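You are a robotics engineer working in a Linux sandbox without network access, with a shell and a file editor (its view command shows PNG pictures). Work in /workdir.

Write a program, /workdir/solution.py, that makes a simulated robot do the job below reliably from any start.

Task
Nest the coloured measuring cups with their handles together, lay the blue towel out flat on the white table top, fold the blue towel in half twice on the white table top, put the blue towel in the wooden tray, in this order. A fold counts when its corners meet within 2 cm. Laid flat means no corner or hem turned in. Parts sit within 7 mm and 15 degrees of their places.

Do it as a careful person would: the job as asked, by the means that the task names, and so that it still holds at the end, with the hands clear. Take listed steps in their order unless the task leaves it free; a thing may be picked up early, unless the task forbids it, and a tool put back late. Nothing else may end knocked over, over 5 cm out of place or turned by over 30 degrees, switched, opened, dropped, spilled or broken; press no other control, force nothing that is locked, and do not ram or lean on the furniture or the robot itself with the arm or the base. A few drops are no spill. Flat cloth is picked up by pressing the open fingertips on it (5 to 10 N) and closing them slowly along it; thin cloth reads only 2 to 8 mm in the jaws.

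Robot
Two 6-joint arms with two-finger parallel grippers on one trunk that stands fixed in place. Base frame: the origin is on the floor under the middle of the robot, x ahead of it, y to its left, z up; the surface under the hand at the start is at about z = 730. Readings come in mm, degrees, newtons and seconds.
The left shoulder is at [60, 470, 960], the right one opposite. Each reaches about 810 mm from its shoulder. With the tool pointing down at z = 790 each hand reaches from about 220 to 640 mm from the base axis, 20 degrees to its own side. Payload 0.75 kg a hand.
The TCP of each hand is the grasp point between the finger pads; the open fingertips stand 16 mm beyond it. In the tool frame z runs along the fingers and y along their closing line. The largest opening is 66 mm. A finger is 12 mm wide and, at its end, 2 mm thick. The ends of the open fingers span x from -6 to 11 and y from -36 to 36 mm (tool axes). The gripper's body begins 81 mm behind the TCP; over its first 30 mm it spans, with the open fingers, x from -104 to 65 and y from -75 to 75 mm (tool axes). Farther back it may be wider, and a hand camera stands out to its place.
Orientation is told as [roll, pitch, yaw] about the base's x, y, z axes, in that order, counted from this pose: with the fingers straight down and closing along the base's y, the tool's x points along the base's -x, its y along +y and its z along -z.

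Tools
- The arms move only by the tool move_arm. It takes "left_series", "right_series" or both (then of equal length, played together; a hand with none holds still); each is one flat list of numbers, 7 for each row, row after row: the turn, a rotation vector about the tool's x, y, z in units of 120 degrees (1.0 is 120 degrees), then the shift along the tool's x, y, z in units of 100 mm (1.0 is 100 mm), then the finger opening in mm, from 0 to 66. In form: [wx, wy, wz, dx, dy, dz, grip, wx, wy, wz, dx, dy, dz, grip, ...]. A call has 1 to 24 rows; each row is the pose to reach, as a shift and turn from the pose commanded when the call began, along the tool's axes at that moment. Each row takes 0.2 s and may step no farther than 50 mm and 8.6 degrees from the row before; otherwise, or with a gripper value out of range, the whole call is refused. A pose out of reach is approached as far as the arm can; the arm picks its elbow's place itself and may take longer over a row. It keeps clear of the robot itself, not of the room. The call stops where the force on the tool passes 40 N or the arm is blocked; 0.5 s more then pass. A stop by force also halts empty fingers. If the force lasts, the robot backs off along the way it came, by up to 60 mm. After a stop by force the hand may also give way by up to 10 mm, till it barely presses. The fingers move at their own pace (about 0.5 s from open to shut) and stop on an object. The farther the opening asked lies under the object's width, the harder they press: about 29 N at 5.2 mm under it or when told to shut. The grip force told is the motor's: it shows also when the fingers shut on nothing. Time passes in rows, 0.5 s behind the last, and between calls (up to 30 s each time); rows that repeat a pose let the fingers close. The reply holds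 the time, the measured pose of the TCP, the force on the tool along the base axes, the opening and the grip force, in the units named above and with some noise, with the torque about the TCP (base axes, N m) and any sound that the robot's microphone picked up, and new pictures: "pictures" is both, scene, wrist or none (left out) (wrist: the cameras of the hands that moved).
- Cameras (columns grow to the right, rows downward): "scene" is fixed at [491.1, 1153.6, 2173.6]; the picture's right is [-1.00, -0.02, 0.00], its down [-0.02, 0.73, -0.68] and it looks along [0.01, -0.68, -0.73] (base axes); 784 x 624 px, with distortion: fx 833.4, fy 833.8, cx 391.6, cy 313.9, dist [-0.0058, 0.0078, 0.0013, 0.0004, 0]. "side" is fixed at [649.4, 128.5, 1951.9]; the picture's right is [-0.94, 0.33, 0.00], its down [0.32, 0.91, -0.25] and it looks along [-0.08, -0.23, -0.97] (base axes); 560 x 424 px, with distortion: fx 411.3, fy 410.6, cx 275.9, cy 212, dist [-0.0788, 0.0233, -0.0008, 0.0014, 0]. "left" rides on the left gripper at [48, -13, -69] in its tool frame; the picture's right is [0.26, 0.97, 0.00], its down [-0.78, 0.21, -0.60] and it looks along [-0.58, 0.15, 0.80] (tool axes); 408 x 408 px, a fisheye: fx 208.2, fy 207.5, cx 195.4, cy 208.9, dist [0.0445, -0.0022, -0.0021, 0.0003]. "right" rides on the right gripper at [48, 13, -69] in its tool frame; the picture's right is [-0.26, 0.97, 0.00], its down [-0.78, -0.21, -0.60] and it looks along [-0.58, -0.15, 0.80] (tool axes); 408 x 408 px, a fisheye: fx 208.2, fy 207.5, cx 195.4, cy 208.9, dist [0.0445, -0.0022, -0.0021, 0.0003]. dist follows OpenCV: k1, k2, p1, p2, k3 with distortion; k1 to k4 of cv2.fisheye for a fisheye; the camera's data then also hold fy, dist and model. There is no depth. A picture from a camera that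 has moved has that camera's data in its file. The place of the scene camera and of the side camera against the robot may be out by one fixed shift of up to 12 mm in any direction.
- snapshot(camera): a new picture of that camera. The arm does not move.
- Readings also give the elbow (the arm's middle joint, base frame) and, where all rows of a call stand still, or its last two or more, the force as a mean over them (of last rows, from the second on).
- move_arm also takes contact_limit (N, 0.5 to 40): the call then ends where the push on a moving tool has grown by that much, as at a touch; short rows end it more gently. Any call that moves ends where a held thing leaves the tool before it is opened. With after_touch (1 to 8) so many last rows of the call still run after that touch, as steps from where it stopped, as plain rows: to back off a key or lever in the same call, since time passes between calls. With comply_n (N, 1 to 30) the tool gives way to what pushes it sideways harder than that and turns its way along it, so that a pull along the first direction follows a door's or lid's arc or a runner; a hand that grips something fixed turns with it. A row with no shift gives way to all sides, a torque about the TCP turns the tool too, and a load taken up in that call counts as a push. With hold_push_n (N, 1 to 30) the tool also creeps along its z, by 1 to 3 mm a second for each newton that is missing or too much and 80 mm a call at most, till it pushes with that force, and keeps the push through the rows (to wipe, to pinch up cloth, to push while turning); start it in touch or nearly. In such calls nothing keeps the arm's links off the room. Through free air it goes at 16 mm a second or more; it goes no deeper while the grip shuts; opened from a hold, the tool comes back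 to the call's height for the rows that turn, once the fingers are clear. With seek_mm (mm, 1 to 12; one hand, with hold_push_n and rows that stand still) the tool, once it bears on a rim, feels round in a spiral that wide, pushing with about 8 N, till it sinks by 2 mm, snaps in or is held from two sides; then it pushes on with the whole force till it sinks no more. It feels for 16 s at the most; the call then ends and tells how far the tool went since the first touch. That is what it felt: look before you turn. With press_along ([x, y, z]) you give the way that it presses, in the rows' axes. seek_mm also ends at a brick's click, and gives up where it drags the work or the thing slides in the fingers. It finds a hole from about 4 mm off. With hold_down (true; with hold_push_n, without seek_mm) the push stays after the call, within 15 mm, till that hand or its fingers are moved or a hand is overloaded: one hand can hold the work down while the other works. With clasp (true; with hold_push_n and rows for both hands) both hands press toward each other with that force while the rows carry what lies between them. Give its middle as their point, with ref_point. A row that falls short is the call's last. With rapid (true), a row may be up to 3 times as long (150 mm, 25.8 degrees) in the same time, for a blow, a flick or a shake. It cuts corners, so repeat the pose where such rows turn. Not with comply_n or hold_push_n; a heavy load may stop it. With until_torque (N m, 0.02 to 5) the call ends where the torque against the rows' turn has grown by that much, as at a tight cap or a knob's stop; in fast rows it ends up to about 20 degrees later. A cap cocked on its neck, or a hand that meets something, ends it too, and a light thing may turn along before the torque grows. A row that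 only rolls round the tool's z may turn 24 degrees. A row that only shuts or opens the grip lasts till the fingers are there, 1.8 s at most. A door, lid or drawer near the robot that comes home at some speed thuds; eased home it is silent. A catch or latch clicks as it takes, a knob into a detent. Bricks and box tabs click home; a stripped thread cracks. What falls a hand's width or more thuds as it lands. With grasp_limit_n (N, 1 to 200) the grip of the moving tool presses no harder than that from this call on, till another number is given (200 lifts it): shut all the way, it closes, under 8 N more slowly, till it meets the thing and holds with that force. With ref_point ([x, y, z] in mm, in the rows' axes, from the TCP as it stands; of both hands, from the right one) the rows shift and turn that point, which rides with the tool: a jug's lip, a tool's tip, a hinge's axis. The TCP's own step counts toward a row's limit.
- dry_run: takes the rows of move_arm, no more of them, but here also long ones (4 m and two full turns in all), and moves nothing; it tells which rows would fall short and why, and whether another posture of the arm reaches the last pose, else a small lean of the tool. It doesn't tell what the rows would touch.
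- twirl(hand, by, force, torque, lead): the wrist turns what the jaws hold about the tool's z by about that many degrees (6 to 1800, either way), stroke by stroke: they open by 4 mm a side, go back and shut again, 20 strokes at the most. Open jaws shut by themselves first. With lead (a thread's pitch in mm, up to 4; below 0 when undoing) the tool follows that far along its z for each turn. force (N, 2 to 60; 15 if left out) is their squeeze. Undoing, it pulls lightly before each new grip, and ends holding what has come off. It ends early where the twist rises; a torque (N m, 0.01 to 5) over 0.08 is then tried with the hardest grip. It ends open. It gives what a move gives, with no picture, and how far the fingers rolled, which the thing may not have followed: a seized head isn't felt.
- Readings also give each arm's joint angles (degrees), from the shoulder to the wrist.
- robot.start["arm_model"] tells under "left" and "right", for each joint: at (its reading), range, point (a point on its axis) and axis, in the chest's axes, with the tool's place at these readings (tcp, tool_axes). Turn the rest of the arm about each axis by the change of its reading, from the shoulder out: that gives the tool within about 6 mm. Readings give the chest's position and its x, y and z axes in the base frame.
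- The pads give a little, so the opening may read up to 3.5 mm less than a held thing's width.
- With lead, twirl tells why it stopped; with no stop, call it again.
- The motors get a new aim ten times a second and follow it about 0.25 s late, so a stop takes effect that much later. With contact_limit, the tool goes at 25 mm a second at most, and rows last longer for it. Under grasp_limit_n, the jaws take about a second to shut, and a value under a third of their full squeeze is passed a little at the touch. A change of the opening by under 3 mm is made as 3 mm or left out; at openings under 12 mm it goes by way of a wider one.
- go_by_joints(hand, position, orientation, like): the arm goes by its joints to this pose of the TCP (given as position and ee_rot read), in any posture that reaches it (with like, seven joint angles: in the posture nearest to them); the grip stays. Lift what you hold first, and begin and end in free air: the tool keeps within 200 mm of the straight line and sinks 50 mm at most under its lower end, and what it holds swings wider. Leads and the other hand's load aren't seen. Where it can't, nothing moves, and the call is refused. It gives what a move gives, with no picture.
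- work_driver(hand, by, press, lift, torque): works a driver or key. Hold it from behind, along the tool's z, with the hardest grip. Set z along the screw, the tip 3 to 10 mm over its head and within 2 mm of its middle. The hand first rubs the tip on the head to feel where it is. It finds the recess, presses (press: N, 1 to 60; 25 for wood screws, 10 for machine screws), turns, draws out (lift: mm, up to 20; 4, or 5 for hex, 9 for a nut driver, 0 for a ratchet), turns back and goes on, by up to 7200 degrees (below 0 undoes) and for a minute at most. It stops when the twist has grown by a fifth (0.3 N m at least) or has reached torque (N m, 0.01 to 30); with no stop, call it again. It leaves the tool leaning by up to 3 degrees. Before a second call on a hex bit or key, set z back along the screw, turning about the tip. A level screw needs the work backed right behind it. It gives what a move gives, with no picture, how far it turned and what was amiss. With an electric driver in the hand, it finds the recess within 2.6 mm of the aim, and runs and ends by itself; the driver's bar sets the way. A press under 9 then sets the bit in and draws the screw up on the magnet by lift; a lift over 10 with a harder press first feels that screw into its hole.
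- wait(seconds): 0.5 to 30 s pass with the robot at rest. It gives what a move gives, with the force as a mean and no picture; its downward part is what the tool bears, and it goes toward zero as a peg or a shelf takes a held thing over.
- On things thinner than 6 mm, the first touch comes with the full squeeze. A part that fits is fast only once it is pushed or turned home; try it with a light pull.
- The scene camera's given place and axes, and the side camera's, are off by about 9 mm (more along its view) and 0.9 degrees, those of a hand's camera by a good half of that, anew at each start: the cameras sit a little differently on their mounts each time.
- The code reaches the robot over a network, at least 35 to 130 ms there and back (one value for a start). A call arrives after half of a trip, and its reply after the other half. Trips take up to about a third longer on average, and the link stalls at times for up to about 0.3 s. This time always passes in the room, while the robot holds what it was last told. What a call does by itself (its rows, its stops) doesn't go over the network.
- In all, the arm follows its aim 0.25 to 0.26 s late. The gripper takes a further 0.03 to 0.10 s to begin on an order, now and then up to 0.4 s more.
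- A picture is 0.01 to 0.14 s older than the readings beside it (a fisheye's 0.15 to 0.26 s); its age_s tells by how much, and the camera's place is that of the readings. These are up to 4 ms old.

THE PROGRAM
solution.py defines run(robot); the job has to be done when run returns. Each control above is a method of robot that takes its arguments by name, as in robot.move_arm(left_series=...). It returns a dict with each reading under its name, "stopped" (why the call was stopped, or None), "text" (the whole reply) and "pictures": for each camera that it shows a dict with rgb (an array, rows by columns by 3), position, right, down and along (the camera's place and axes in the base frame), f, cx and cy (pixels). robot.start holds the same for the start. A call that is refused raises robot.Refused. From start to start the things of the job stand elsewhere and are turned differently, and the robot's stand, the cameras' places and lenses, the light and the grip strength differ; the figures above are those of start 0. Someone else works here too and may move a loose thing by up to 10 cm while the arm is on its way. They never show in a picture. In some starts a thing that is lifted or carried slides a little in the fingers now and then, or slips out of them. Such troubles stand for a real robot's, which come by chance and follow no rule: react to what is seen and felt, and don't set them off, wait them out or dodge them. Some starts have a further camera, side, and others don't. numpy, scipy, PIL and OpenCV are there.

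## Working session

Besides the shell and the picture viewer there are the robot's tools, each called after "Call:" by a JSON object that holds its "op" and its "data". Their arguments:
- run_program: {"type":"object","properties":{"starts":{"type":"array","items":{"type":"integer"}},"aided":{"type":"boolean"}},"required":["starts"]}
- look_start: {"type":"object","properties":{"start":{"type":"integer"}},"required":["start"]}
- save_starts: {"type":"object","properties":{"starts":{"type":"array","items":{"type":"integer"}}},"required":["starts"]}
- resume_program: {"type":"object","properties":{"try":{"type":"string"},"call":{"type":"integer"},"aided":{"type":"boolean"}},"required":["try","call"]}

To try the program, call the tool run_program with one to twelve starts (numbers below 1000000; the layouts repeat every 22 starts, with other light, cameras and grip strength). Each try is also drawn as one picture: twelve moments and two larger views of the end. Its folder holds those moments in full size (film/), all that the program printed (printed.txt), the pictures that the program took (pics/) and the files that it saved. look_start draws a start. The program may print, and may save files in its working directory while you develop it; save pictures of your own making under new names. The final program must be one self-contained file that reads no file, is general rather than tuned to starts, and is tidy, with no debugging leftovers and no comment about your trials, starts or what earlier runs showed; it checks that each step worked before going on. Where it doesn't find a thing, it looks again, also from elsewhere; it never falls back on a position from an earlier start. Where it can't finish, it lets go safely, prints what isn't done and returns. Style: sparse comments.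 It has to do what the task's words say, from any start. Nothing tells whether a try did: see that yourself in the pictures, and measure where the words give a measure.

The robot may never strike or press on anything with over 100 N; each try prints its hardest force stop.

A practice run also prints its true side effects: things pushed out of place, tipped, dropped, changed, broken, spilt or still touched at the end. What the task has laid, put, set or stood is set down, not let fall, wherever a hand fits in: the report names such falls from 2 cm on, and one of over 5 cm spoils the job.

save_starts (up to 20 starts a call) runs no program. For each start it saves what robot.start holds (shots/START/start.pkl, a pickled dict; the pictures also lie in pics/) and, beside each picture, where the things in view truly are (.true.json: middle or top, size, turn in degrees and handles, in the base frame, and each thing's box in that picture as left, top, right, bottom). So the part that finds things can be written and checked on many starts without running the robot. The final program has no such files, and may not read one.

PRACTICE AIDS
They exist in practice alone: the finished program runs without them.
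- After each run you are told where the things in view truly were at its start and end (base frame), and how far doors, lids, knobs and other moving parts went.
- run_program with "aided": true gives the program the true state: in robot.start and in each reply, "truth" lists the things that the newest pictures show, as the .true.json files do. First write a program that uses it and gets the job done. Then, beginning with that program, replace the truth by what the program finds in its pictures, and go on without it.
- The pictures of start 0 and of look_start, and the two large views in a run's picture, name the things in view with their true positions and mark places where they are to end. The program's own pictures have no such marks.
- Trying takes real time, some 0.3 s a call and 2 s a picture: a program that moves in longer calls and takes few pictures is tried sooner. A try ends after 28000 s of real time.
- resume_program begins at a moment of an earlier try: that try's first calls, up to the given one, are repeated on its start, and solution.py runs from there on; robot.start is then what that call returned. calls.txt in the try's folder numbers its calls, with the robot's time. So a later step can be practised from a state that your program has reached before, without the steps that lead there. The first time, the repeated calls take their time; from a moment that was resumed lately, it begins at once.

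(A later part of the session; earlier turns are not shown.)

```bash
cd /workdir && cat src/p4_cups.py
```

```text
# ---------------------------------------------------------------- nesting the cups

PARK = {"left": ((300, 330, 1000), -30), "right": ((300, -330, 1000), 30)}
SURVEY = {"left": [((270, 290, 900), -35, 8), ((400, 260, 930), -60, 0), ((520, 240, 930), -140, -8),
                   ((420, 130, 960), 0, -12), ((460, 80, 905), 70, 0), ((340, 40, 920), 15, 18)],
          "right": [((270, -250, 930), 55, 15), ((450, -100, 925), 125, 0), ((470, 20, 935), 60, 25),
                    ((380, -40, 960), 50, -5), ((280, 10, 905), 0, 0), ((370, -10, 905), 150, 10)]}
BITE = 10.0
PAD = 2.5
AJAR = 22.0
FLOOR = 4.0
DROP = 10.0
ASKEW, ASIDE = 9.0, 5.3


def reach_for(arm, target):
    return arm.solve(target, arm.seed(target))


def go(rig, arm, target):
    q = arm.solve(target)
    if q is None or np.abs(q - arm.goal).max() > 60:
        q = reach_for(arm, target)
    if q is None:
        raise Trouble(f"the {arm.name} hand cannot reach {target[:3, 3].round()}")
    rig.travel({arm: q})


def park(rig, *arms):
    rig.travel({arm: reach_for(arm, hand_pose(*PARK[arm.name])) for arm in arms})


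def strain(arm, T):
    """Distance from the shoulder to the wrist."""
    return norm(T[..., :3, 3] - 200 * T[..., :3, 2] - arm.shoulder)


class Pinch:
    """A way to hold a cup by its wall: where on the rim, with the cup on which side, and how much the hand leans."""

    def __init__(self, cup, azimuth, side, lean):
        self.lean, self.spot = lean, (azimuth, side)
        self.handle_hidden = abs(side * (azimuth - 180) + 70)
        wall = heading(azimuth) * (cup.radius - WALL / 2) + UP * (cup.height - BITE)
        self.hand = hand_pose(wall, azimuth + 90 * side, lean) @ pose((-PAD, 0, -TIP))
        self.outer_finger = heading(azimuth) * (cup.radius + 10)
        back, inward = -heading(azimuth + 90 * side), -heading(azimuth)
        self.peek = back * 5 + inward * cup.radius / 2 + UP * 100
        self.aside = back * 15 + inward * (cup.radius + 42) + UP * 80

    def over(self, T):
        return T @ shifted(self.hand, self.peek)

    def beside(self, T):
        return T @ shifted(self.hand, self.aside)


class Nesting:
    def __init__(self, rig):
        self.rig = rig
        self.cups = [Cup(*kind) for kind in CUP_KINDS]
        self.bare = self.site = self.moving = self.astray = None
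        self.settled = False
        self.pinches, self.tried, self.failed, self.rejected = {}, None, [], []
        for cup in self.cups:
            pinches = [Pinch(cup, azimuth, side, lean) for azimuth in range(60, 301, 15) for side in (-1, 1)
                       for lean in (0, 12, -12, 22, 30, 37, 43)]
            still = np.eye(4)
            self.pinches[cup] = pinches, np.array([[p.over(still), p.hand, p.beside(still), p.hand] for p in pinches])

    def survey(self):
        rig, views = self.rig, []
        for arm in rig.arms:
            rig.jump(arm, reach_for(arm, hand_pose(*PARK[arm.name])))
        for arm in rig.arms[::-1]:
            for place in SURVEY[arm.name]:
                go(rig, arm, hand_pose(*place))
                views += rig.look(arm)
            park(rig, arm)
            seat_camera(arm, views[-len(SURVEY[arm.name]):])
        calibrate(rig, self.cups, views)
        self.bare = bare_table(views)
        for cup in self.cups:
            if cup.pose is not None:
                self.stamp(self.bare, cup, 1, 14)

    @staticmethod
    def stamp(image, cup, value, margin=0):
        for point, radius in zip(*cup.footprint()):
            cell = ((point - GRID[0, 0])[:2] / CELL).round().astype(int)
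            cv2.circle(image, tuple(cell.tolist()), round((radius + margin) / CELL), value, -1)

    def room_around(self, points, without, reserved=True):
        """Distance of the points from all cups but the given one, and from the place reserved for the nest."""
        taken = [cup.footprint() for cup in self.cups if cup is not without and cup.pose is not None]
        if reserved and self.site is not None and without is not self.cups[0]:
            taken.append(self.cups[0].footprint(self.site))
        centres, radii = map(np.concatenate, zip(*taken))
        return (norm((np.asarray(points)[..., None, :] - centres)[..., :2]) - radii).min(-1)

    def plan(self, arm, cup, source, target, nesting):
        """The easiest pinch with which the arm can take the cup from source to target, and its cost."""
        pinches, stations = self.pinches[cup]
        stations = np.concatenate([source @ stations[:, :2], target @ stations[:, 2:]], 1)
        strains = strain(arm, stations).max(1)
        fingers = np.array([pinch.outer_finger for pinch in pinches])
        room = self.room_around(carry(source, fingers), cup, reserved=False)
        if not nesting:
            room = np.minimum(room, self.room_around(carry(target, fingers), cup))
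        costs = np.array([(abs(pinch.lean) + 0.07 * pinch.handle_hidden) * (1 if nesting else 0.3) for pinch in pinches])
        costs += 0.2 * (strains - 555).clip(0) + (25 - room).clip(0) + 0.002 * strains
        costs += [25 * self.failed.count((arm, cup, pinch.spot)) for pinch in pinches]
        possible = (strains < 587) & (room > 10) & (clearance(stations).min(1) > 0)
        for k in [k for k in costs.argsort() if possible[k]][:25]:
            qs = [reach_for(arm, T) for T in stations[k]]
            if all(q is not None and arm.room(q) > 2 and q[4] > 12 for q in qs):
                way = [arm.tool(q) @ inv(pinches[k].hand) for q in np.linspace(qs[0], qs[2], 10)[1:]]
                if min(map(cup.nearest, way)) > min(STAND_FRONT + 8, cup.nearest(source)):
                    return costs[k], arm, pinches[k]
        return math.inf, arm, None

    def best_plan(self, cup, source, target, nesting):
        return min((self.plan(arm, cup, source, target, nesting) for arm in self.rig.arms), key=lambda plan: plan[0])

    def seat(self, cup):
        """Where the cup belongs in the next larger one."""
        outer = self.cups[self.cups.index(cup) - 1]
        twist = wrap(yaw_of(self.cups[0].pose) - yaw_of(outer.pose))
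        return outer.pose @ pose(UP * FLOOR, turn(UP * twist))

    def way_station(self, cup, goal, nesting):
        """A free place for the cup from which it is easy to take on to goal, and the cost of going by it."""
        free = cv2.distanceTransform(self.bare, cv2.DIST_L2, 5) * CELL
        spots = GRID[::7, ::7][free[::7, ::7] > cup.radius + 10]
        spots = spots[self.room_around(spots, cup) > cup.radius + 12]
        reaches = np.array([norm((spots - arm.shoulder)[:, :2]) for arm in self.rig.arms])
        far = norm((cup.pose[:3, 3] - self.rig.left.shoulder)[:2]) > 700
        order = reaches[0].clip(500) + far * reaches[1].clip(620) + 0.05 * norm(spots - cup.pose[:3, 3])
        best = math.inf, None
        for count, spot in enumerate(spots[order.argsort()[:60]]):
            for yaw in range(0, 360, 45):
                T = standing(*spot[:2], yaw)
                points, radii = cup.footprint(T)
                if (self.room_around(points, cup) - radii).min() > 12 and on_grid(free, points).min() > 6:
                    cost = self.best_plan(cup, cup.pose, T, False)[0]
                    if cost < best[0]:
                        cost += self.best_plan(cup, T, goal, nesting)[0]
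                        best = (cost, T) if cost < best[0] else best
            if best[0] < 12 + count:
                break
        return best

    def in_the_way(self, site):
        """The cups that stand where the largest one would."""
        points, radii = self.cups[0].footprint(site)
        return [cup for cup in self.cups[1:] if (norm((points[:, None] - cup.footprint()[0])[..., :2])
                                                 - radii[:, None] - cup.footprint()[1]).min() < 12]

    def choose_site(self):
        """A place for the nest by the table's left edge, out of the towel's way."""
        red, left = self.cups[0], self.rig.left
        free = cv2.distanceTransform(self.bare, cv2.DIST_L2, 5) * CELL
        spots = GRID[::5, ::5][free[::5, ::5] > red.radius + 12]
        spots = spots[norm((spots - left.shoulder)[:, :2]) < 550]
        sites = [standing(*spot[:2], yaw) for spot in spots[spots[:, 1] > spots[:, 1].max() - 40]
                 for yaw in range(0, 181, 30)]
        sites = [site for site in sites if all(gap(site, other)[0] > 30 for other in self.rejected)]
        sites.sort(key=lambda site: 20 * len(self.in_the_way(site)) - site[1, 3] - 0.3 * site[0, 3])
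        for site in sites[:150]:
            parked = [(cup, cup.pose) for cup in self.in_the_way(site)]
            for cup, _ in parked:
                cup.pose = None
            cost = self.plan(left, red, red.pose, site, False)[0]
            for cup, T in parked:
                cup.pose = T
            if cost < math.inf:
                return site
        return None

    def stack(self):
        return [cup for cup in self.cups if cup.nested or cup is self.cups[0]]

    def see_nest(self, view):
        """Updates the poses of the nested cups; tells whether the innermost was seen."""
        *outer, top = self.stack()
        before = top.pose
        if not top.locate(view):
            return False
        moved = gap(before, top.pose)[0] > 10
        for cup in outer:
            cup.pose = top.pose @ inv(before) @ cup.pose if moved else cup.pose
            cup.track(view, cup.pose)
        return True

    def search(self, seen, name):
        """Looks from the survey's places in turn until seen accepts a picture."""
        rig = self.rig
        for arm in rig.arms:
            arm.grip = OPEN
            park(rig, *rig.arms)
            for place in SURVEY[arm.name]:
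                go(rig, arm, hand_pose(*place))
                if seen(rig.look(arm)[0]):
                    return
        raise Trouble(f"the {name} is not to be seen")

    def pick(self, arm, cup, pinch):
        """Takes the cup by its wall and lifts it."""
        rig = self.rig
        arm.grip = AJAR
        grasp = cup.pose @ pinch.hand
        rig.move(arm, shifted(grasp, UP * 60), shifted(grasp, UP * 42))
        self.moving = arm, cup, grasp
        rig.lower({arm: grasp}, [24, 13, 0], step=6.5)
        if (arm.tool() - grasp)[2, 3] > 5:
            raise Trouble(f"the fingers did not get round the {cup.name} cup's wall")
        print('  grasp', (arm.tool() - grasp)[:3, 3], arm.offset)  # DEBUG
        rig.fingers([arm], 0, 7)
        if not arm.holds() or arm.width > 6:
            raise Trouble(f"missed the {cup.name} cup")
        rig.move(arm, shifted(grasp, UP * 15), shifted(grasp, UP * 75), step=20)

    def in_hand(self, arm, cup, view, held):
        """The cup's pose in the tool's frame."""
        T, agree = cup.fit(view, arm.tool() @ held, [2, 2, 2, 2, 2, 4], (16, 8, 4, 2.5, 2.5))
        d = inv(arm.tool()) @ T  # DEBUG
        print('  held', agree, d[:3, 3] - held[:3, 3], turn_of(d[:3, :3] @ held[:3, :3].T), arm.width)  # DEBUG
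        if agree < 12 or not arm.holds():
            raise Trouble(f"the {cup.name} cup is not in the hand")
        return inv(arm.tool()) @ T

    def set_down(self, arm, cup, pinch, target):
        rig = self.rig
        go(rig, arm, pinch.beside(target))
        hand = target @ inv(self.in_hand(arm, cup, rig.look(arm)[0], inv(pinch.hand)))
        rig.move(arm, shifted(hand, UP * 70), shifted(hand, UP * 32), step=20)
        rig.lower({arm: hand}, [18, 8, 0.5], step=5)
        cup.pose, cup.shifted = target, True

    def insert(self, arm, cup, pinch):
        """Lowers the held cup into the innermost one and moves both onto the axis of the largest."""
        rig, red, outer = self.rig, self.cups[0], self.stack()[-1]
        go(rig, arm, pinch.beside(self.seat(cup)))
        view = rig.look(arm)[0]
        held = self.in_hand(arm, cup, view, inv(pinch.hand))
        before = outer.pose
        if not self.see_nest(view):
            self.astray = outer
            raise Trouble("the nest is not in its place")
        print('  outer', outer.pose[:3, 3] - before[:3, 3], outer.pose[:3, 3] - red.pose[:3, 3], round(yaw_of(outer.pose)))  # DEBUG
        target = self.seat(cup)
        hand, rim = target @ inv(held), outer.height - FLOOR
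        rig.move(arm, shifted(hand, UP * (rim + 38)), shifted(hand, UP * (rim + 29)), step=20)
        rig.lower({arm: hand}, [rim + 17, rim + 8, rim + 5, rim + 2, rim - 10])
        print('  in', arm.tool()[:3, 3] - hand[:3, 3] - UP * (rim - 10), arm.force)  # DEBUG
        if (arm.tool() - hand)[2, 3] > rim - 5:
            raise Trouble(f"the {cup.name} cup caught on the rim")
        aside = at((red.pose - target)[:2, 3].clip(-7, 7), 0)
        rig.move(arm, shifted(arm.wanted(), UP * (DROP + 16 - rim)), shifted(arm.wanted(), UP * (DROP + 10 - rim) + aside), step=6)
        print('  down', arm.tool()[:3, 3] - hand[:3, 3] - UP * DROP - aside, arm.force)  # DEBUG
        cup.pose, cup.nested, cup.foot = shifted(target, aside), True, outer.foot + FLOOR

    def release(self, arm):
        rig = self.rig
        self.moving = None
        rig.fingers([arm], 14)
        rig.move(arm, shifted(arm.wanted(), UP * 25), step=10)
        arm.grip = OPEN

    def poise(self, arm, point, yaw):
        """Brings the fingertips down to point, closing across yaw; returns the tool's pose there, or None."""
        for lean in (0, 12, -12, 24, -24):
            for flip in (0, 180):
                T = fingertips(point, yaw + flip, lean)
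                q = reach_for(arm, shifted(T, UP * 60))
                if q is not None and strain(arm, T) < 578 and arm.room(q) > 4 and q[4] > 12 and clearance(T) > 0:
                    self.rig.travel({arm: q})
                    self.rig.move(arm, shifted(T, UP * 40))
                    self.rig.lower({arm: T}, [24, 13, 0], step=6.5)
                    return T
        return None

    def adjust(self, arm, cup):
        """Nudges the innermost cup if its handle or its middle is off. Tells whether it did."""
        rig, red = self.rig, self.cups[0]
        yaw, off = yaw_of(red.pose), at((cup.pose - red.pose)[:2, 3], 0)
        rim = at(cup.pose[:2, 3], cup.foot + cup.height - 6)
        if abs(wrap(yaw_of(cup.pose) - yaw)) > ASKEW:
            arm.grip = OPEN
            T = self.poise(arm, rim + (cup.radius + 38) * heading(yaw), yaw)
            if T is not None:
                rig.fingers([arm], 25, 5)
                rig.fingers([arm], 40)
        elif norm(off) > ASIDE:
            arm.grip = 0
            T = self.poise(arm, rim, bearing(off) + 90)
            if T is not None:
                rig.move(arm, shifted(T, -unit(off) * (cup.radius - WALL - 4.5) - off), T, step=3)
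        else:
            return False
        rig.move(arm, shifted(arm.wanted(), UP * 40), step=15)
        arm.grip = OPEN
        return T is not None

    def transfer(self, cup, target=None):
        """Takes the cup to target, or into the nest. Tells whether it did; it does not if the cup has moved."""
        rig = self.rig
        _, arm, pinch = self.best_plan(cup, cup.pose, self.seat(cup) if target is None else target, target is None)
        if pinch is None:
            raise Trouble(f"there is no way to take the {cup.name} cup")
        self.tried = arm, cup, pinch.spot
        other = rig.left if arm is rig.right else rig.right
        if gap(other.wanted(), hand_pose(*PARK[other.name]))[0] > 20:
            park(rig, other)
        arm.grip = OPEN
        go(rig, arm, pinch.over(cup.pose))
        before = cup.pose
        if not cup.locate(rig.look(arm)[0]):
            self.astray = cup
            raise Trouble(f"the {cup.name} cup is not in its place")
        print(cup.name, arm.name, pinch.lean, cup.pose[:3, 3] - before[:3, 3], 'nest' if target is None else target[:2, 3])  # DEBUG
        if max(gap(before, cup.pose)) > 10:
            return False
        self.pick(arm, cup, pinch)
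        if target is None:
            self.insert(arm, cup, pinch)
        else:
            self.set_down(arm, cup, pinch, target)
        self.release(arm)
        for retries in (2, 1, 0):
            go(rig, arm, pinch.over(cup.pose))
            view = rig.look(arm)[0]
            before = cup.pose  # DEBUG
            if not (self.see_nest(view) if cup.nested else cup.locate(view)):
                self.astray = cup
                raise Trouble(f"the {cup.name} cup is not where it was put")
            print('  placed', cup.pose[:3, 3] - before[:3, 3], round(wrap(yaw_of(cup.pose) - yaw_of(self.cups[0].pose)), 1), round(norm((cup.pose - self.cups[0].pose)[:2, 3]), 1), len(rig.robot.log) - 1)  # DEBUG
            if not (cup.nested and retries and self.adjust(arm, cup)):
                return True

    def advance(self):
        """Takes the next step."""
        red = self.cups[0]
        lost = self.astray or next((cup for cup in self.cups if cup.pose is None), None)
        if lost:
            self.astray = None
            self.search(self.see_nest if lost in self.stack()[1:] else lambda view: lost.locate(view, 1000), lost.name + " cup")
        elif not self.settled:
            self.site = self.choose_site() if self.site is None else self.site
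            blocking = [] if self.site is None else self.in_the_way(self.site)
            station = self.way_station(blocking[0], self.site, True)[1] if blocking else None
            if station is not None:
                self.transfer(blocking[0], station)
            elif blocking:
                self.rejected.append(self.site)
                self.site = None
            elif self.site is None or self.transfer(red, self.site):
                self.settled, self.site = True, None
        else:
            cup = self.cups[len(self.stack())]
            direct = self.best_plan(cup, cup.pose, self.seat(cup), True)[0]
            limit = 60 if cup.shifted else 18
            cost, station = self.way_station(cup, self.seat(cup), True) if direct > limit else (math.inf, None)
            self.transfer(cup, station if cost < direct + 3 else None)

    def let_go(self):
        """Puts back a cup that is still in the hand, and lifts the hands clear."""
        rig = self.rig
        if self.moving:
            arm, cup, grasp = self.moving
            if arm.holds() and gap(arm.wanted(), grasp)[0] > 12:
                rig.move(arm, shifted(arm.wanted(), UP * max(0, (grasp - arm.wanted())[2, 3] + 95)), step=20)
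                go(rig, arm, shifted(grasp, UP * 95))
                rig.move(arm, shifted(grasp, UP * 32), step=20)
                rig.lower({arm: grasp}, [18, 1], step=5)
            self.release(arm)
        for arm in rig.arms:
            if arm.wanted()[2, 3] < TABLE + 130:
                rig.move(arm, shifted(arm.wanted(), UP * 60))

    def nest(self):
        for _ in range(40):
            if len(self.stack()) == len(self.cups) and not self.astray:
                return
            try:
                self.advance()
            except Trouble as trouble:
                print(trouble)
                self.failed.append(self.tried)
                self.let_go()
        raise Trouble("the cups are not nested")
```

```bash
cd /workdir && cat tmp/nv.py; python3 tmp/nv.py $(ls runs | grep 049_) | cut -c1-200
```

```text
exec(open('/workdir/tmp/vw.py').read())
for run in sys.argv[1:]:
    log=load(run); tr={}
    for n,k,r in log: tr.update(true_cups(things(r)))
    A=np.array([tr[k] for k in range(7)])
    print(run,'off',norm(A[1:,:2]-A[0,:2]),'step',norm(np.diff(A[:,:2],axis=0)),'yaw',wrap(A[1:,2]-A[0,2]),'tilt',A[:,-1].max(),'foot',A[-1,3])
049_start11 off [1.1 2.2 3.2 2.2 3.  1.4] step [1.1 1.2 2.2 2.2 1.4 2.2] yaw [-3.  0.  0.  0.  0.  0.] tilt 0.0 foot 754.0
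049_start12 off [2.1 2.  1.8 4.  4.6 1.8] step [2.1 1.3 3.6 2.2 1.6 3.3] yaw [-1.  0. -1. -1.  1. -2.] tilt 0.0 foot 754.0
049_start13 off [2.  4.4 3.7 1.8 0.8 2.9] step [2.  2.4 0.9 2.  2.  2.3] yaw [ 0.  1. -1. -1. -1.  1.] tilt 0.0 foot 754.0
049_start14 off [1.  2.1 3.2 2.2 0.1 0.6] step [1.  1.1 2.8 1.1 2.1 0.7] yaw [ 0.  1.  0.  2. -2.  1.] tilt 0.0 foot 754.0
049_start15 off [2.4 4.1 2.6 4.8 5.1 3.3] step [2.4 1.9 1.7 2.3 1.  1.9] yaw [-2.  0. -1. -3. -2. -4.] tilt 0.0 foot 754.0
049_start18 off [1.1 1.2 0.4 1.4 2.2 0. ] step [1.1 2.2 1.  1.2 2.2 2.2] yaw [-1. -1.  1.  0.  0.  0.] tilt 0.0 foot 754.0
049_start19 off [7.4 6.4 2.9 1.1 1.9 2.1] step [7.4 1.  3.6 2.8 1.9 1.1] yaw [3. 3. 2. 3. 1. 2.] tilt 0.0 foot 754.0
049_start2 off [2.  2.2 4.5 3.7 1.2 1. ] step [2.  1.  3.  1.9 2.5 1. ] yaw [ 0.  0.  8. -2. -5.  0.] tilt 0.0 foot 754.0
049_start20 off [2.3 3.5 2.8 1.  1.4 0.6] step [2.3 1.9 0.9 1.9 2.2 2. ] yaw [-3.  1.  4.  0.  0. -2.] tilt 0.0 foot 754.0
049_start21 off [ 7.9  8.4 11.5 10.1 11.3  8.8] step [7.9 0.6 3.6 2.1 1.3 3.4] yaw [ 3.  2.  2.  3. -1.  3.] tilt 0.0 foot 754.0
049_start8 off [1.8 2.5 2.1 1.1 2.1 1. ] step [1.8 1.8 3.8 1.  1.  2.1] yaw [ -1. 110.   1.   1.   1.   0.] tilt 0.0 foot 754.0
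049_start9 off [0.6 1.  4.1 2.3 1.8 1.6] step [0.6 1.  3.2 2.2 1.  1.3] yaw [ 2.  2.  4. -1.  3.  4.] tilt 0.0 foot 754.0
```

```bash
cd /workdir && for s in 21 19 8; do echo "== $s"; sed -n '1,/## N/p' runs/049_start$s/dbg.txt | grep -v -e grasp -e "  in " | cut -c1-110 | head -$([ $s = 8 ] && echo 52 || echo 26); done
```

```text
== 21
red left 0 [ 0.5 -0.7  0.5] [490. 150.]
  held 18 [ 3.7  1.4 -0.6] [ 0.1  0.1 -0. ] 2.3
  placed [-0.   0.8  0.1] 0.0 0.0 61
orange right 37 [-0.8 -1.5  0.5] [436.  42.]
  held 63 [ 4.7  1.3 -1.2] [0.1 0.4 2.3] 1.8
  placed [0.9 0.9 1.3] 1.7 120.2 83
orange left 0 [1.8 1.8 0.8] nest
  held 39 [ 0.7 -1.3  1.7] [1.1 0.3 1.9] 1.6
  outer [-0.2 -0.4  1. ] [0. 0. 0.] -2
  down [-0.4  0.6  0.9] [ 0.8 -0.8  2.3]
  placed [0.9 1.4 1.8] 8.0 0.7 108
  placed [-1.7 -2.8 -0.1] 1.8 2.9 119
yellow left 0 [-0.7 -0.3  1. ] nest
  held 53 [1.7 2.4 0.1] [-1.2  0.   4.1] 1.8
  outer [-0.1 -1.4 -1.7] [-0.8 -3.4  4.7] 0
  down [-0.7 -1.1 -0.3] [ 0.7 -1.3  2.7]
  placed [-0.2  0.3  2.8] -0.6 0.8 144
green left 0 [ 0.9 -1.   0.3] nest
  held 38 [-0.4 -1.2 -1.2] [ 3.3 -2.1  0.5] 2.1
  outer [-0.2 -0.2 -1.6] [-0.6  0.1 10. ] -1
  down [1.8 0.3 0.4] [ 2.6 -1.2  1.3]
  placed [ 2.2 -2.   0.9] -0.6 3.1 168
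teal left 37 [-0.7  1.3 -0.7] [478. 308.]
  held 38 [ 3.   0.3 -2.5] [ 2.7  1.5 -1.2] 3.1
  placed [ 1.5 -0.9  0.5] -176.5 156.6 189
teal left 0 [0.2 1.  0.2] nest
== 19
yellow left 0 [ 1.1 -0.4  1.2] [464. 252.]
  held 54 [ 1.5  0.2 -2.5] [0.5 0.1 3.3] 1.9
  placed [-0.6 -0.5  0.5] 5.4 143.9 61
red left 0 [0.5 0.8 1.5] [290. 230.]
  held 50 [ 3.1 -1.2 -0.3] [ 0.3  0.  -1.5] 2.3
  placed [ 0.7 -0.3  1.5] 0.0 0.0 82
orange right 30 [-1.9 -0.1  1.6] [310.  42.]
  held 44 [ 1.9  0.7 -2.6] [-0.7 -0.2  0.4] 2.5
  placed [-0.2  2.8  1.1] -6.7 185.9 104
orange left 0 [2.1 2.  1.3] nest
  held 61 [ 2.4 -1.3 -0.4] [ 0.1 -0.7 -1.1] 2.1
  outer [-0.6 -0.6  0. ] [0. 0. 0.] 1
  down [ 1.1  1.6 -1.1] [ 0.6 -0.7  1.3]
  placed [2.5 1.9 2.2] 1.2 2.1 129
yellow left 0 [-0.2  0.5 -0.2] nest
  held 60 [ 1.5 -0.7 -3.1] [-0.5 -0.4  2.2] 2.3
  outer [-0.5  0.  -1.1] [1.7 2.4 5.3] 0
  down [0.1 0.6 0.7] [ 1.3 -0.6  2.3]
  placed [0.3 0.6 1.1] 2.0 0.7 153
green left 0 [ 0.4  0.3 -0.9] nest
  held 40 [ 0.  -1.2 -3.5] [ 1.9 -0.9  2.9] 2.0
  outer [ 0.4 -2.3 -2.3] [ 0.4 -1.9  8.5] 3
  down [ 0.2 -1.   1. ] [ 1.1 -1.7  2.5]
  placed [ 1.4 -3.7  1.8] -1.5 4.5 177
  placed [-1.9  2.7 -1.1] -3.6 0.6 189
teal left 22 [-0.9 -0.9 -0.1] [506. 252.]
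== 8
yellow left 0 [ 0.2 -1.9 -0.5] [380.  98.]
  held 29 [-1.2  0.8 -0.3] [ 1.9 -1.1 -0. ] 1.6
  placed [0.2 0.2 0.2] -34.0 120.8 61
teal left 0 [-0.6 -0.5 -0.8] [324. 238.]
  held 37 [-0.9 -0.6 -3.3] [ 2.  -1.8 -1.4] 2.2
  placed [-0.5  0.7  1.1] -168.6 200.7 82
red left 0 [0.7 0.8 1.2] [420. 280.]
  held 44 [ 3.9 -0.2 -3.5] [-0.4  0.7 -4.5] 1.9
  placed [ 0.4 -0.1  1.8] 0.0 0.0 103
orange right 43 [-1.3 -0.6  0.7] [478. 112.]
  held 52 [ 3.8  0.6 -3.5] [3.3 0.2 3.8] 1.9
  placed [-0.2  0.7  0.6] -0.7 176.8 125
orange left 0 [2.  2.4 0.7] nest
  held 59 [ 2.4 -0.8 -0.1] [ 1.   0.3 -4.9] 1.7
  outer [ 0.6 -0.  -0.3] [0. 0. 0.] 0
  down [-0.6 -0.6  1.1] [ 1.2 -0.5  2.5]
  placed [-1.7 -4.   0.3] -0.6 4.3 150
  placed [0.8 3.2 1.4] -1.1 1.4 161
yellow left 0 [-0.1 -2.5 -0.7] nest
missed the yellow cup
the yellow cup is not in its place
yellow left 0 [-1.1 -1.2  0. ] nest
  held 24 [ 0.2  2.  -1.5] [0.2 1.8 0. ] 2.1
  outer [ 0.  -1.8 -2.4] [-0.6 -3.1  2.7] -1
  down [-0.5  0.5  0.2] [ 2.  -2.3  2.3]
  placed [-1.8  0.2 -1.5] -0.9 2.0 209
green left 0 [ 1.  -0.8  0.9] nest
  held 47 [ 0.8 -0.2 -2.7] [ 0.2  0.  -0.6] 2.0
  outer [1.7 1.7 1.5] [-0.5  3.   6.4] -6
  down [1.5 0.3 1.7] [-4.7  2.7  0.3]
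  placed [2.  0.6 1.6] 0.3 2.2 233
teal left 0 [0.1 0.3 0.7] nest
  held 47 [ 0.5  0.1 -0.6] [ 0.  -0.1 -0.8] 2.0
  outer [ 0.3 -0.5  0.3] [ 2.6  0.  12.6] 0
  down [ 1.  -0.3  0.1] [1.7 0.1 2.4]
  placed [ 0.3 -0.   0.9] 1.8 1.0 259
pink left 0 [ 1.1 -0.2 -1.2] nest
pink left 0 [-0.8  0.1 -0. ] nest
  held 41 [0.8 0.9 0.4] [2.1 3.4 4. ] 2.3
  outer [-0.8 -1.1 -2.8] [-0.4 -2.  14.8] 2
  down [-0.1 -1.1 -0.6] [ 1.3 -1.   1.9]
  placed [ 1.1 -2.2  0.7] 1.9 2.1 286
purple left 0 [ 1.2 -0.8  0.9] nest
  held 38 [ 0.1 -0.1 -1.4] [-0.2 -0.3 -1.5] 2.6
  outer [1.1 1.8 1.5] [ 2.2 -0.3 21.4] 1
  down [ 0.3 -0.9 -0.4] [ 1.  -0.9  2.1]
  placed [ 0.7 -1.9 -1.7] 0.7 2.5 311
## N440/2 312 440 open 0.18 top 810.0 sides (141, 113, 184, 144) diag (41, 256) [[494, -175, 731], [427, -299,
```

```bash
cd /workdir && sed -n '1,200p' src/p3_sight.py
```

```text
# ---------------------------------------------------------------- seeing the cups

# name, radius, height, hue range, least saturation; largest first
CUP_KINDS = [("red", 59.85, 46.6, -12, 9, 0.40), ("orange", 44.9, 45.9, 10, 31, 0.62),
             ("yellow", 41.2, 45.4, 35, 60, 0.40), ("green", 35.1, 44.6, 95, 160, 0.25),
             ("teal", 30.5, 44.0, 165, 201, 0.30), ("pink", 26.05, 42.9, 305, 347, 0.22),
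             ("purple", 19.45, 42.4, 235, 290, 0.28)]
HANDLE = 50.0
WALL = 2.0
CELL = 2.0
GRID = np.stack(np.meshgrid(np.arange(100, 920, CELL), np.arange(-420, 440, CELL), [TABLE]), -1)[:, :, 0]


def peak(scores, near=None, within=None):
    if near is not None:
        scores = np.where(norm((GRID - near)[..., :2]) < within, scores, -1)
    best = np.unravel_index(scores.argmax(), scores.shape)
    return GRID[best], float(scores[best])


def balance(view):
    """Adds the picture's colours relative to the white table top."""
    height, width = view.rgb.shape[:2]
    uv = np.stack(np.meshgrid(np.arange(4, width, 4), np.arange(4, height, 4)), -1).reshape(-1, 2)
    x, y, _ = view.on_plane(uv, TABLE).T
    colours = view.rgb[uv[:, 1], uv[:, 0]].astype(float)
    bright = colours.max(1)
    pale = (colours.min(1) > 0.55 * bright) & (bright < 250) & (colours[:, 2] < 1.15 * colours[:, 0])
    on_table = pale & (x > 270) & (x < 800) & (y > -400) & (y < 240)
    pick = on_table if on_table.sum() > 60 else pale
    pick &= bright > 0.6 * np.percentile(bright[pick], 80)
    view.white = np.median(colours[pick], 0).astype(np.float32)
    view.image = cv2.GaussianBlur(view.rgb.astype(np.float32), (0, 0), 0.6) / view.white
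    view.hue, view.saturation, view.value = cv2.split(cv2.cvtColor(view.image, cv2.COLOR_RGB2HSV))
    view.dark = (view.value < 0.36) & (view.saturation * view.value < 0.09)
    return view


class Cup:
    """One measuring cup; its frame sits in the middle of its foot, with x along the handle."""

    def __init__(self, name, radius, height, hue_from, hue_to, saturation):
        self.name, self.radius, self.height = name, radius, height
        self.colour = hue_from, hue_to, saturation
        self.pose = None
        self.nested = self.shifted = False
        self.foot = TABLE

    def mask(self, view, vivid=False):
        """Pixels of the cup's colour; vivid leaves out what could be wood or floor tiles."""
        low, high, saturation = self.colour
        mask = ((view.hue - low) % 360 < high - low) & (view.saturation > min(saturation, 0.33)) & ~view.dark
        if vivid and saturation > 0.5:
            mask &= (view.saturation > saturation) & (view.value > 0.5)
        return np.float32(mask)

    def scores(self, view):
        """For each place on GRID, how well the cup's colour fills a disc of its size at rim and foot level."""
        mask = np.float32(binary_fill_holes(self.mask(view, vivid=True)))
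        hull = sample(mask, view.project(GRID + UP * (self.foot - TABLE + self.height)))
        if not self.nested:
            hull *= sample(mask, view.project(GRID))
        span = CELL * np.arange(-(self.radius + 12) // CELL, (self.radius + 12) // CELL + 2)
        r = np.hypot(*np.meshgrid(span, span))
        disc, ring = r < self.radius - 1, (r > self.radius + 3) & (r < self.radius + 12)
        return cv2.filter2D(hull, -1, np.float32(disc / disc.sum() - ring / ring.sum()), borderType=cv2.BORDER_CONSTANT)

    def handle_yaw(self, view, place):
        """The bearing of the handle, and how clearly it shows."""
        yaws = np.arange(0, 360, 2)
        along = np.array([heading(a) for a in yaws])[:, None, None]
        across = np.cross(UP, along)
        reach = np.arange(self.radius + 8, self.radius + HANDLE - 3, 3)[None, :, None, None]
        mask = self.mask(view)

        def cover(offsets):
            points = place + UP * self.height + along * reach + across * np.array(offsets)[:, None]
            return sample(mask, view.project(points.reshape(len(yaws), -1, 3))).mean(1)

        score = cover([-6, -3, 0, 3, 6]) - cover([-18, -14, 14, 18])
        score = (score + np.roll(score, 1) + np.roll(score, -1)) / 3
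        return float(yaws[score.argmax()]), float(score.max())

    def outline(self, eye):
        """Points of the silhouette as seen from eye, their tangents and their outward directions."""
        radius, height = self.radius, self.height
        radial = np.array([heading(a) for a in np.arange(3, 360, 6)])
        near = radial @ eye > radius
        if self.nested:
            radial, near = radial[~near], near[~near]
        points = [np.where(near[:, None], radial * (radius - 0.3) + UP * 0.3, radial * radius + UP * height)]
        tangents = [np.cross(UP, radial)]
        outward = [radial + np.where(near[:, None], -UP, UP) * 0.7]
        if not self.nested and norm(eye[:2]) > radius + 3:
            for side in (-1, 1):
                r = heading(bearing(eye) + side * math.degrees(math.acos(radius / norm(eye[:2]))))
                points.append(r * radius + UP * np.linspace(5, height - 5, 7)[:, None])
                tangents.append(np.tile(UP, (7, 1)))
                outward.append(np.tile(r, (7, 1)))
        x = np.linspace(4, HANDLE - 9, 8)
        half = 7.1 + 3.9 * x / HANDLE
        rim = np.vstack([np.c_[x, half], np.c_[x, -half], np.c_[[HANDLE] * 3, [-3, 0, 3]]])
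        rim = np.c_[rim + [radius, 0], np.full(len(rim), height)]
        out = np.array([[0, 1, 0]] * 8 + [[0, -1, 0]] * 8 + [[1, 0, 0]] * 3, float)
        rim[:, 2] -= 2.5 * (((eye - rim) * out).sum(1) > 0)
        return np.vstack(points + [rim]), np.vstack(tangents + [np.cross(UP, out)]), np.vstack(outward + [out])

    def edges(self, view, seen, reach):
        """Silhouette points, with the pixels and normals of the colour edges found within reach of them.

        seen is the cup's pose in the camera's frame.
        """
        points, tangents, outward = self.outline(inv(seen)[:3, 3])
        uv = view.pixels(carry(seen, points))
        along = view.pixels(carry(seen, points + tangents / 2)) - uv
        normals = unit(along[:, ::-1] * [1, -1])
        normals *= np.sign((normals * (view.pixels(carry(seen, points + outward / 2)) - uv)).sum(1))[:, None]
        offsets = np.arange(-reach - 3, reach + 3.01, 0.5)
        cut = sample(self.mask(view), uv[:, None] + normals[:, None] * offsets[:, None])
        steps = np.lib.stride_tricks.sliding_window_view(cut, 13, 1) @ (np.r_[np.ones(6), 0, -np.ones(6)] / 6)
        best = (steps - 0.3 * np.abs(offsets[6:-6]) / reach).argmax(1)
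        found, offset = steps[np.arange(len(uv)), best] > 0.55, offsets[6:-6][best]
        for _ in range(2):
            line = uv[:, None] + normals[:, None] * (offset[:, None] + np.arange(-3, 3.01, 0.25))[..., None]
            colours = sample(view.image, line)
            colours -= 0.75 * colours.mean(2, keepdims=True)
            inside, outside = colours[:, :3].mean(1, keepdims=True), colours[:, -3:].mean(1, keepdims=True)
            share = ((colours - outside) * (inside - outside)).sum(2) / (((inside - outside) ** 2).sum(2) + 1e-9)
            offset = offset + (share.clip(0, 1).mean(1) - 0.5) * 6.25
        found &= sample(np.float32(~view.dark), line[:, -4:]).min(1) > 0.5
        return points[found], (uv + normals * offset[:, None])[found], normals[found]

    def fit(self, view, guess, spread, reaches=(10, 5, 2.5, 2.5)):
        """Refines a pose; spread is the doubt about its six freedoms. Also tells how many edge points agree."""
        base, x = inv(view.pose) @ guess, np.zeros(6)
        for reach in reaches:
            edges = self.edges(view, base @ nudge(x), reach)
            if len(edges[0]) < 12:
                return guess, 0
            x = robust_fit(lambda x: misfit(view, base @ nudge(x), edges) + view.arm.blur, x, spread, max(0.5, reach / 4))
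        return guess @ nudge(x), int((np.abs(misfit(view, base @ nudge(x), edges)) < 1.2).sum())

    def footprint(self, T=None):
        """Points that cover the cup as seen from above, with the radius around each."""
        along = np.r_[0, self.radius + np.array([12, 26, 40])]
        return carry(self.pose if T is None else T, np.c_[along, 0 * along, 0 * along]), np.array([self.radius, 11, 12, 12])

    def nearest(self, T):
        """The least x of the cup in this pose."""
        points, radii = self.footprint(T)
        return (points[:, 0] - radii).min()

    def track(self, view, guess):
        """Takes on the pose that fits near the guess, if there is one."""
        guess = standing(*guess[:2, 3], yaw_of(guess), self.foot)
        T, agree = self.fit(view, guess, [20, 20, 1, 0.15, 0.15, 5])
        if agree >= (20 if self.nested else 35):
            self.pose = T
        return self.pose is T

    def locate(self, view, within=140):
        """Updates the cup's pose from a picture; tells whether it was there to be seen."""
        known = self.pose
        place, score = peak(self.scores(view), None if known is None else known[:3, 3], within)
        if score > 0.45:
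            yaw, clear = self.handle_yaw(view, at(place, self.foot))
            if clear > 0.45 and self.track(view, standing(*place[:2], yaw)):
                return True
        return known is not None and self.track(view, known)


def misfit(view, seen, edges):
    points, pixels, normals = edges
    return ((view.pixels(carry(seen, points)) - pixels) * normals).sum(1)


def robust_fit(residuals, x, spread, noise, rounds=4, mean=0.0):
    """Gauss-Newton fit that discounts outliers, with a Gaussian prior of the given spread about mean."""
    prior = 1 / np.asarray(spread, float) ** 2
    for _ in range(rounds):
        r = residuals(x)
        J = np.stack([(residuals(x + 0.01 * step) - r) / 0.01 for step in np.eye(len(x))], 1)
        weights = 1 / (noise**2 + r**2)
        x = x - np.linalg.solve(J.T @ (J * weights[:, None]) + np.diag(prior), J.T @ (weights * r) + prior * (x - mean))
    return x


def standing(x, y, yaw, foot=TABLE):
    return pose((x, y, foot), turn(UP * yaw))


def yaw_of(T):
    return bearing(T[:3, 0])


def blue_of(view):
    return (view.hue > 200) & (view.hue < 235) & (view.saturation > 0.25) & ~view.dark
```

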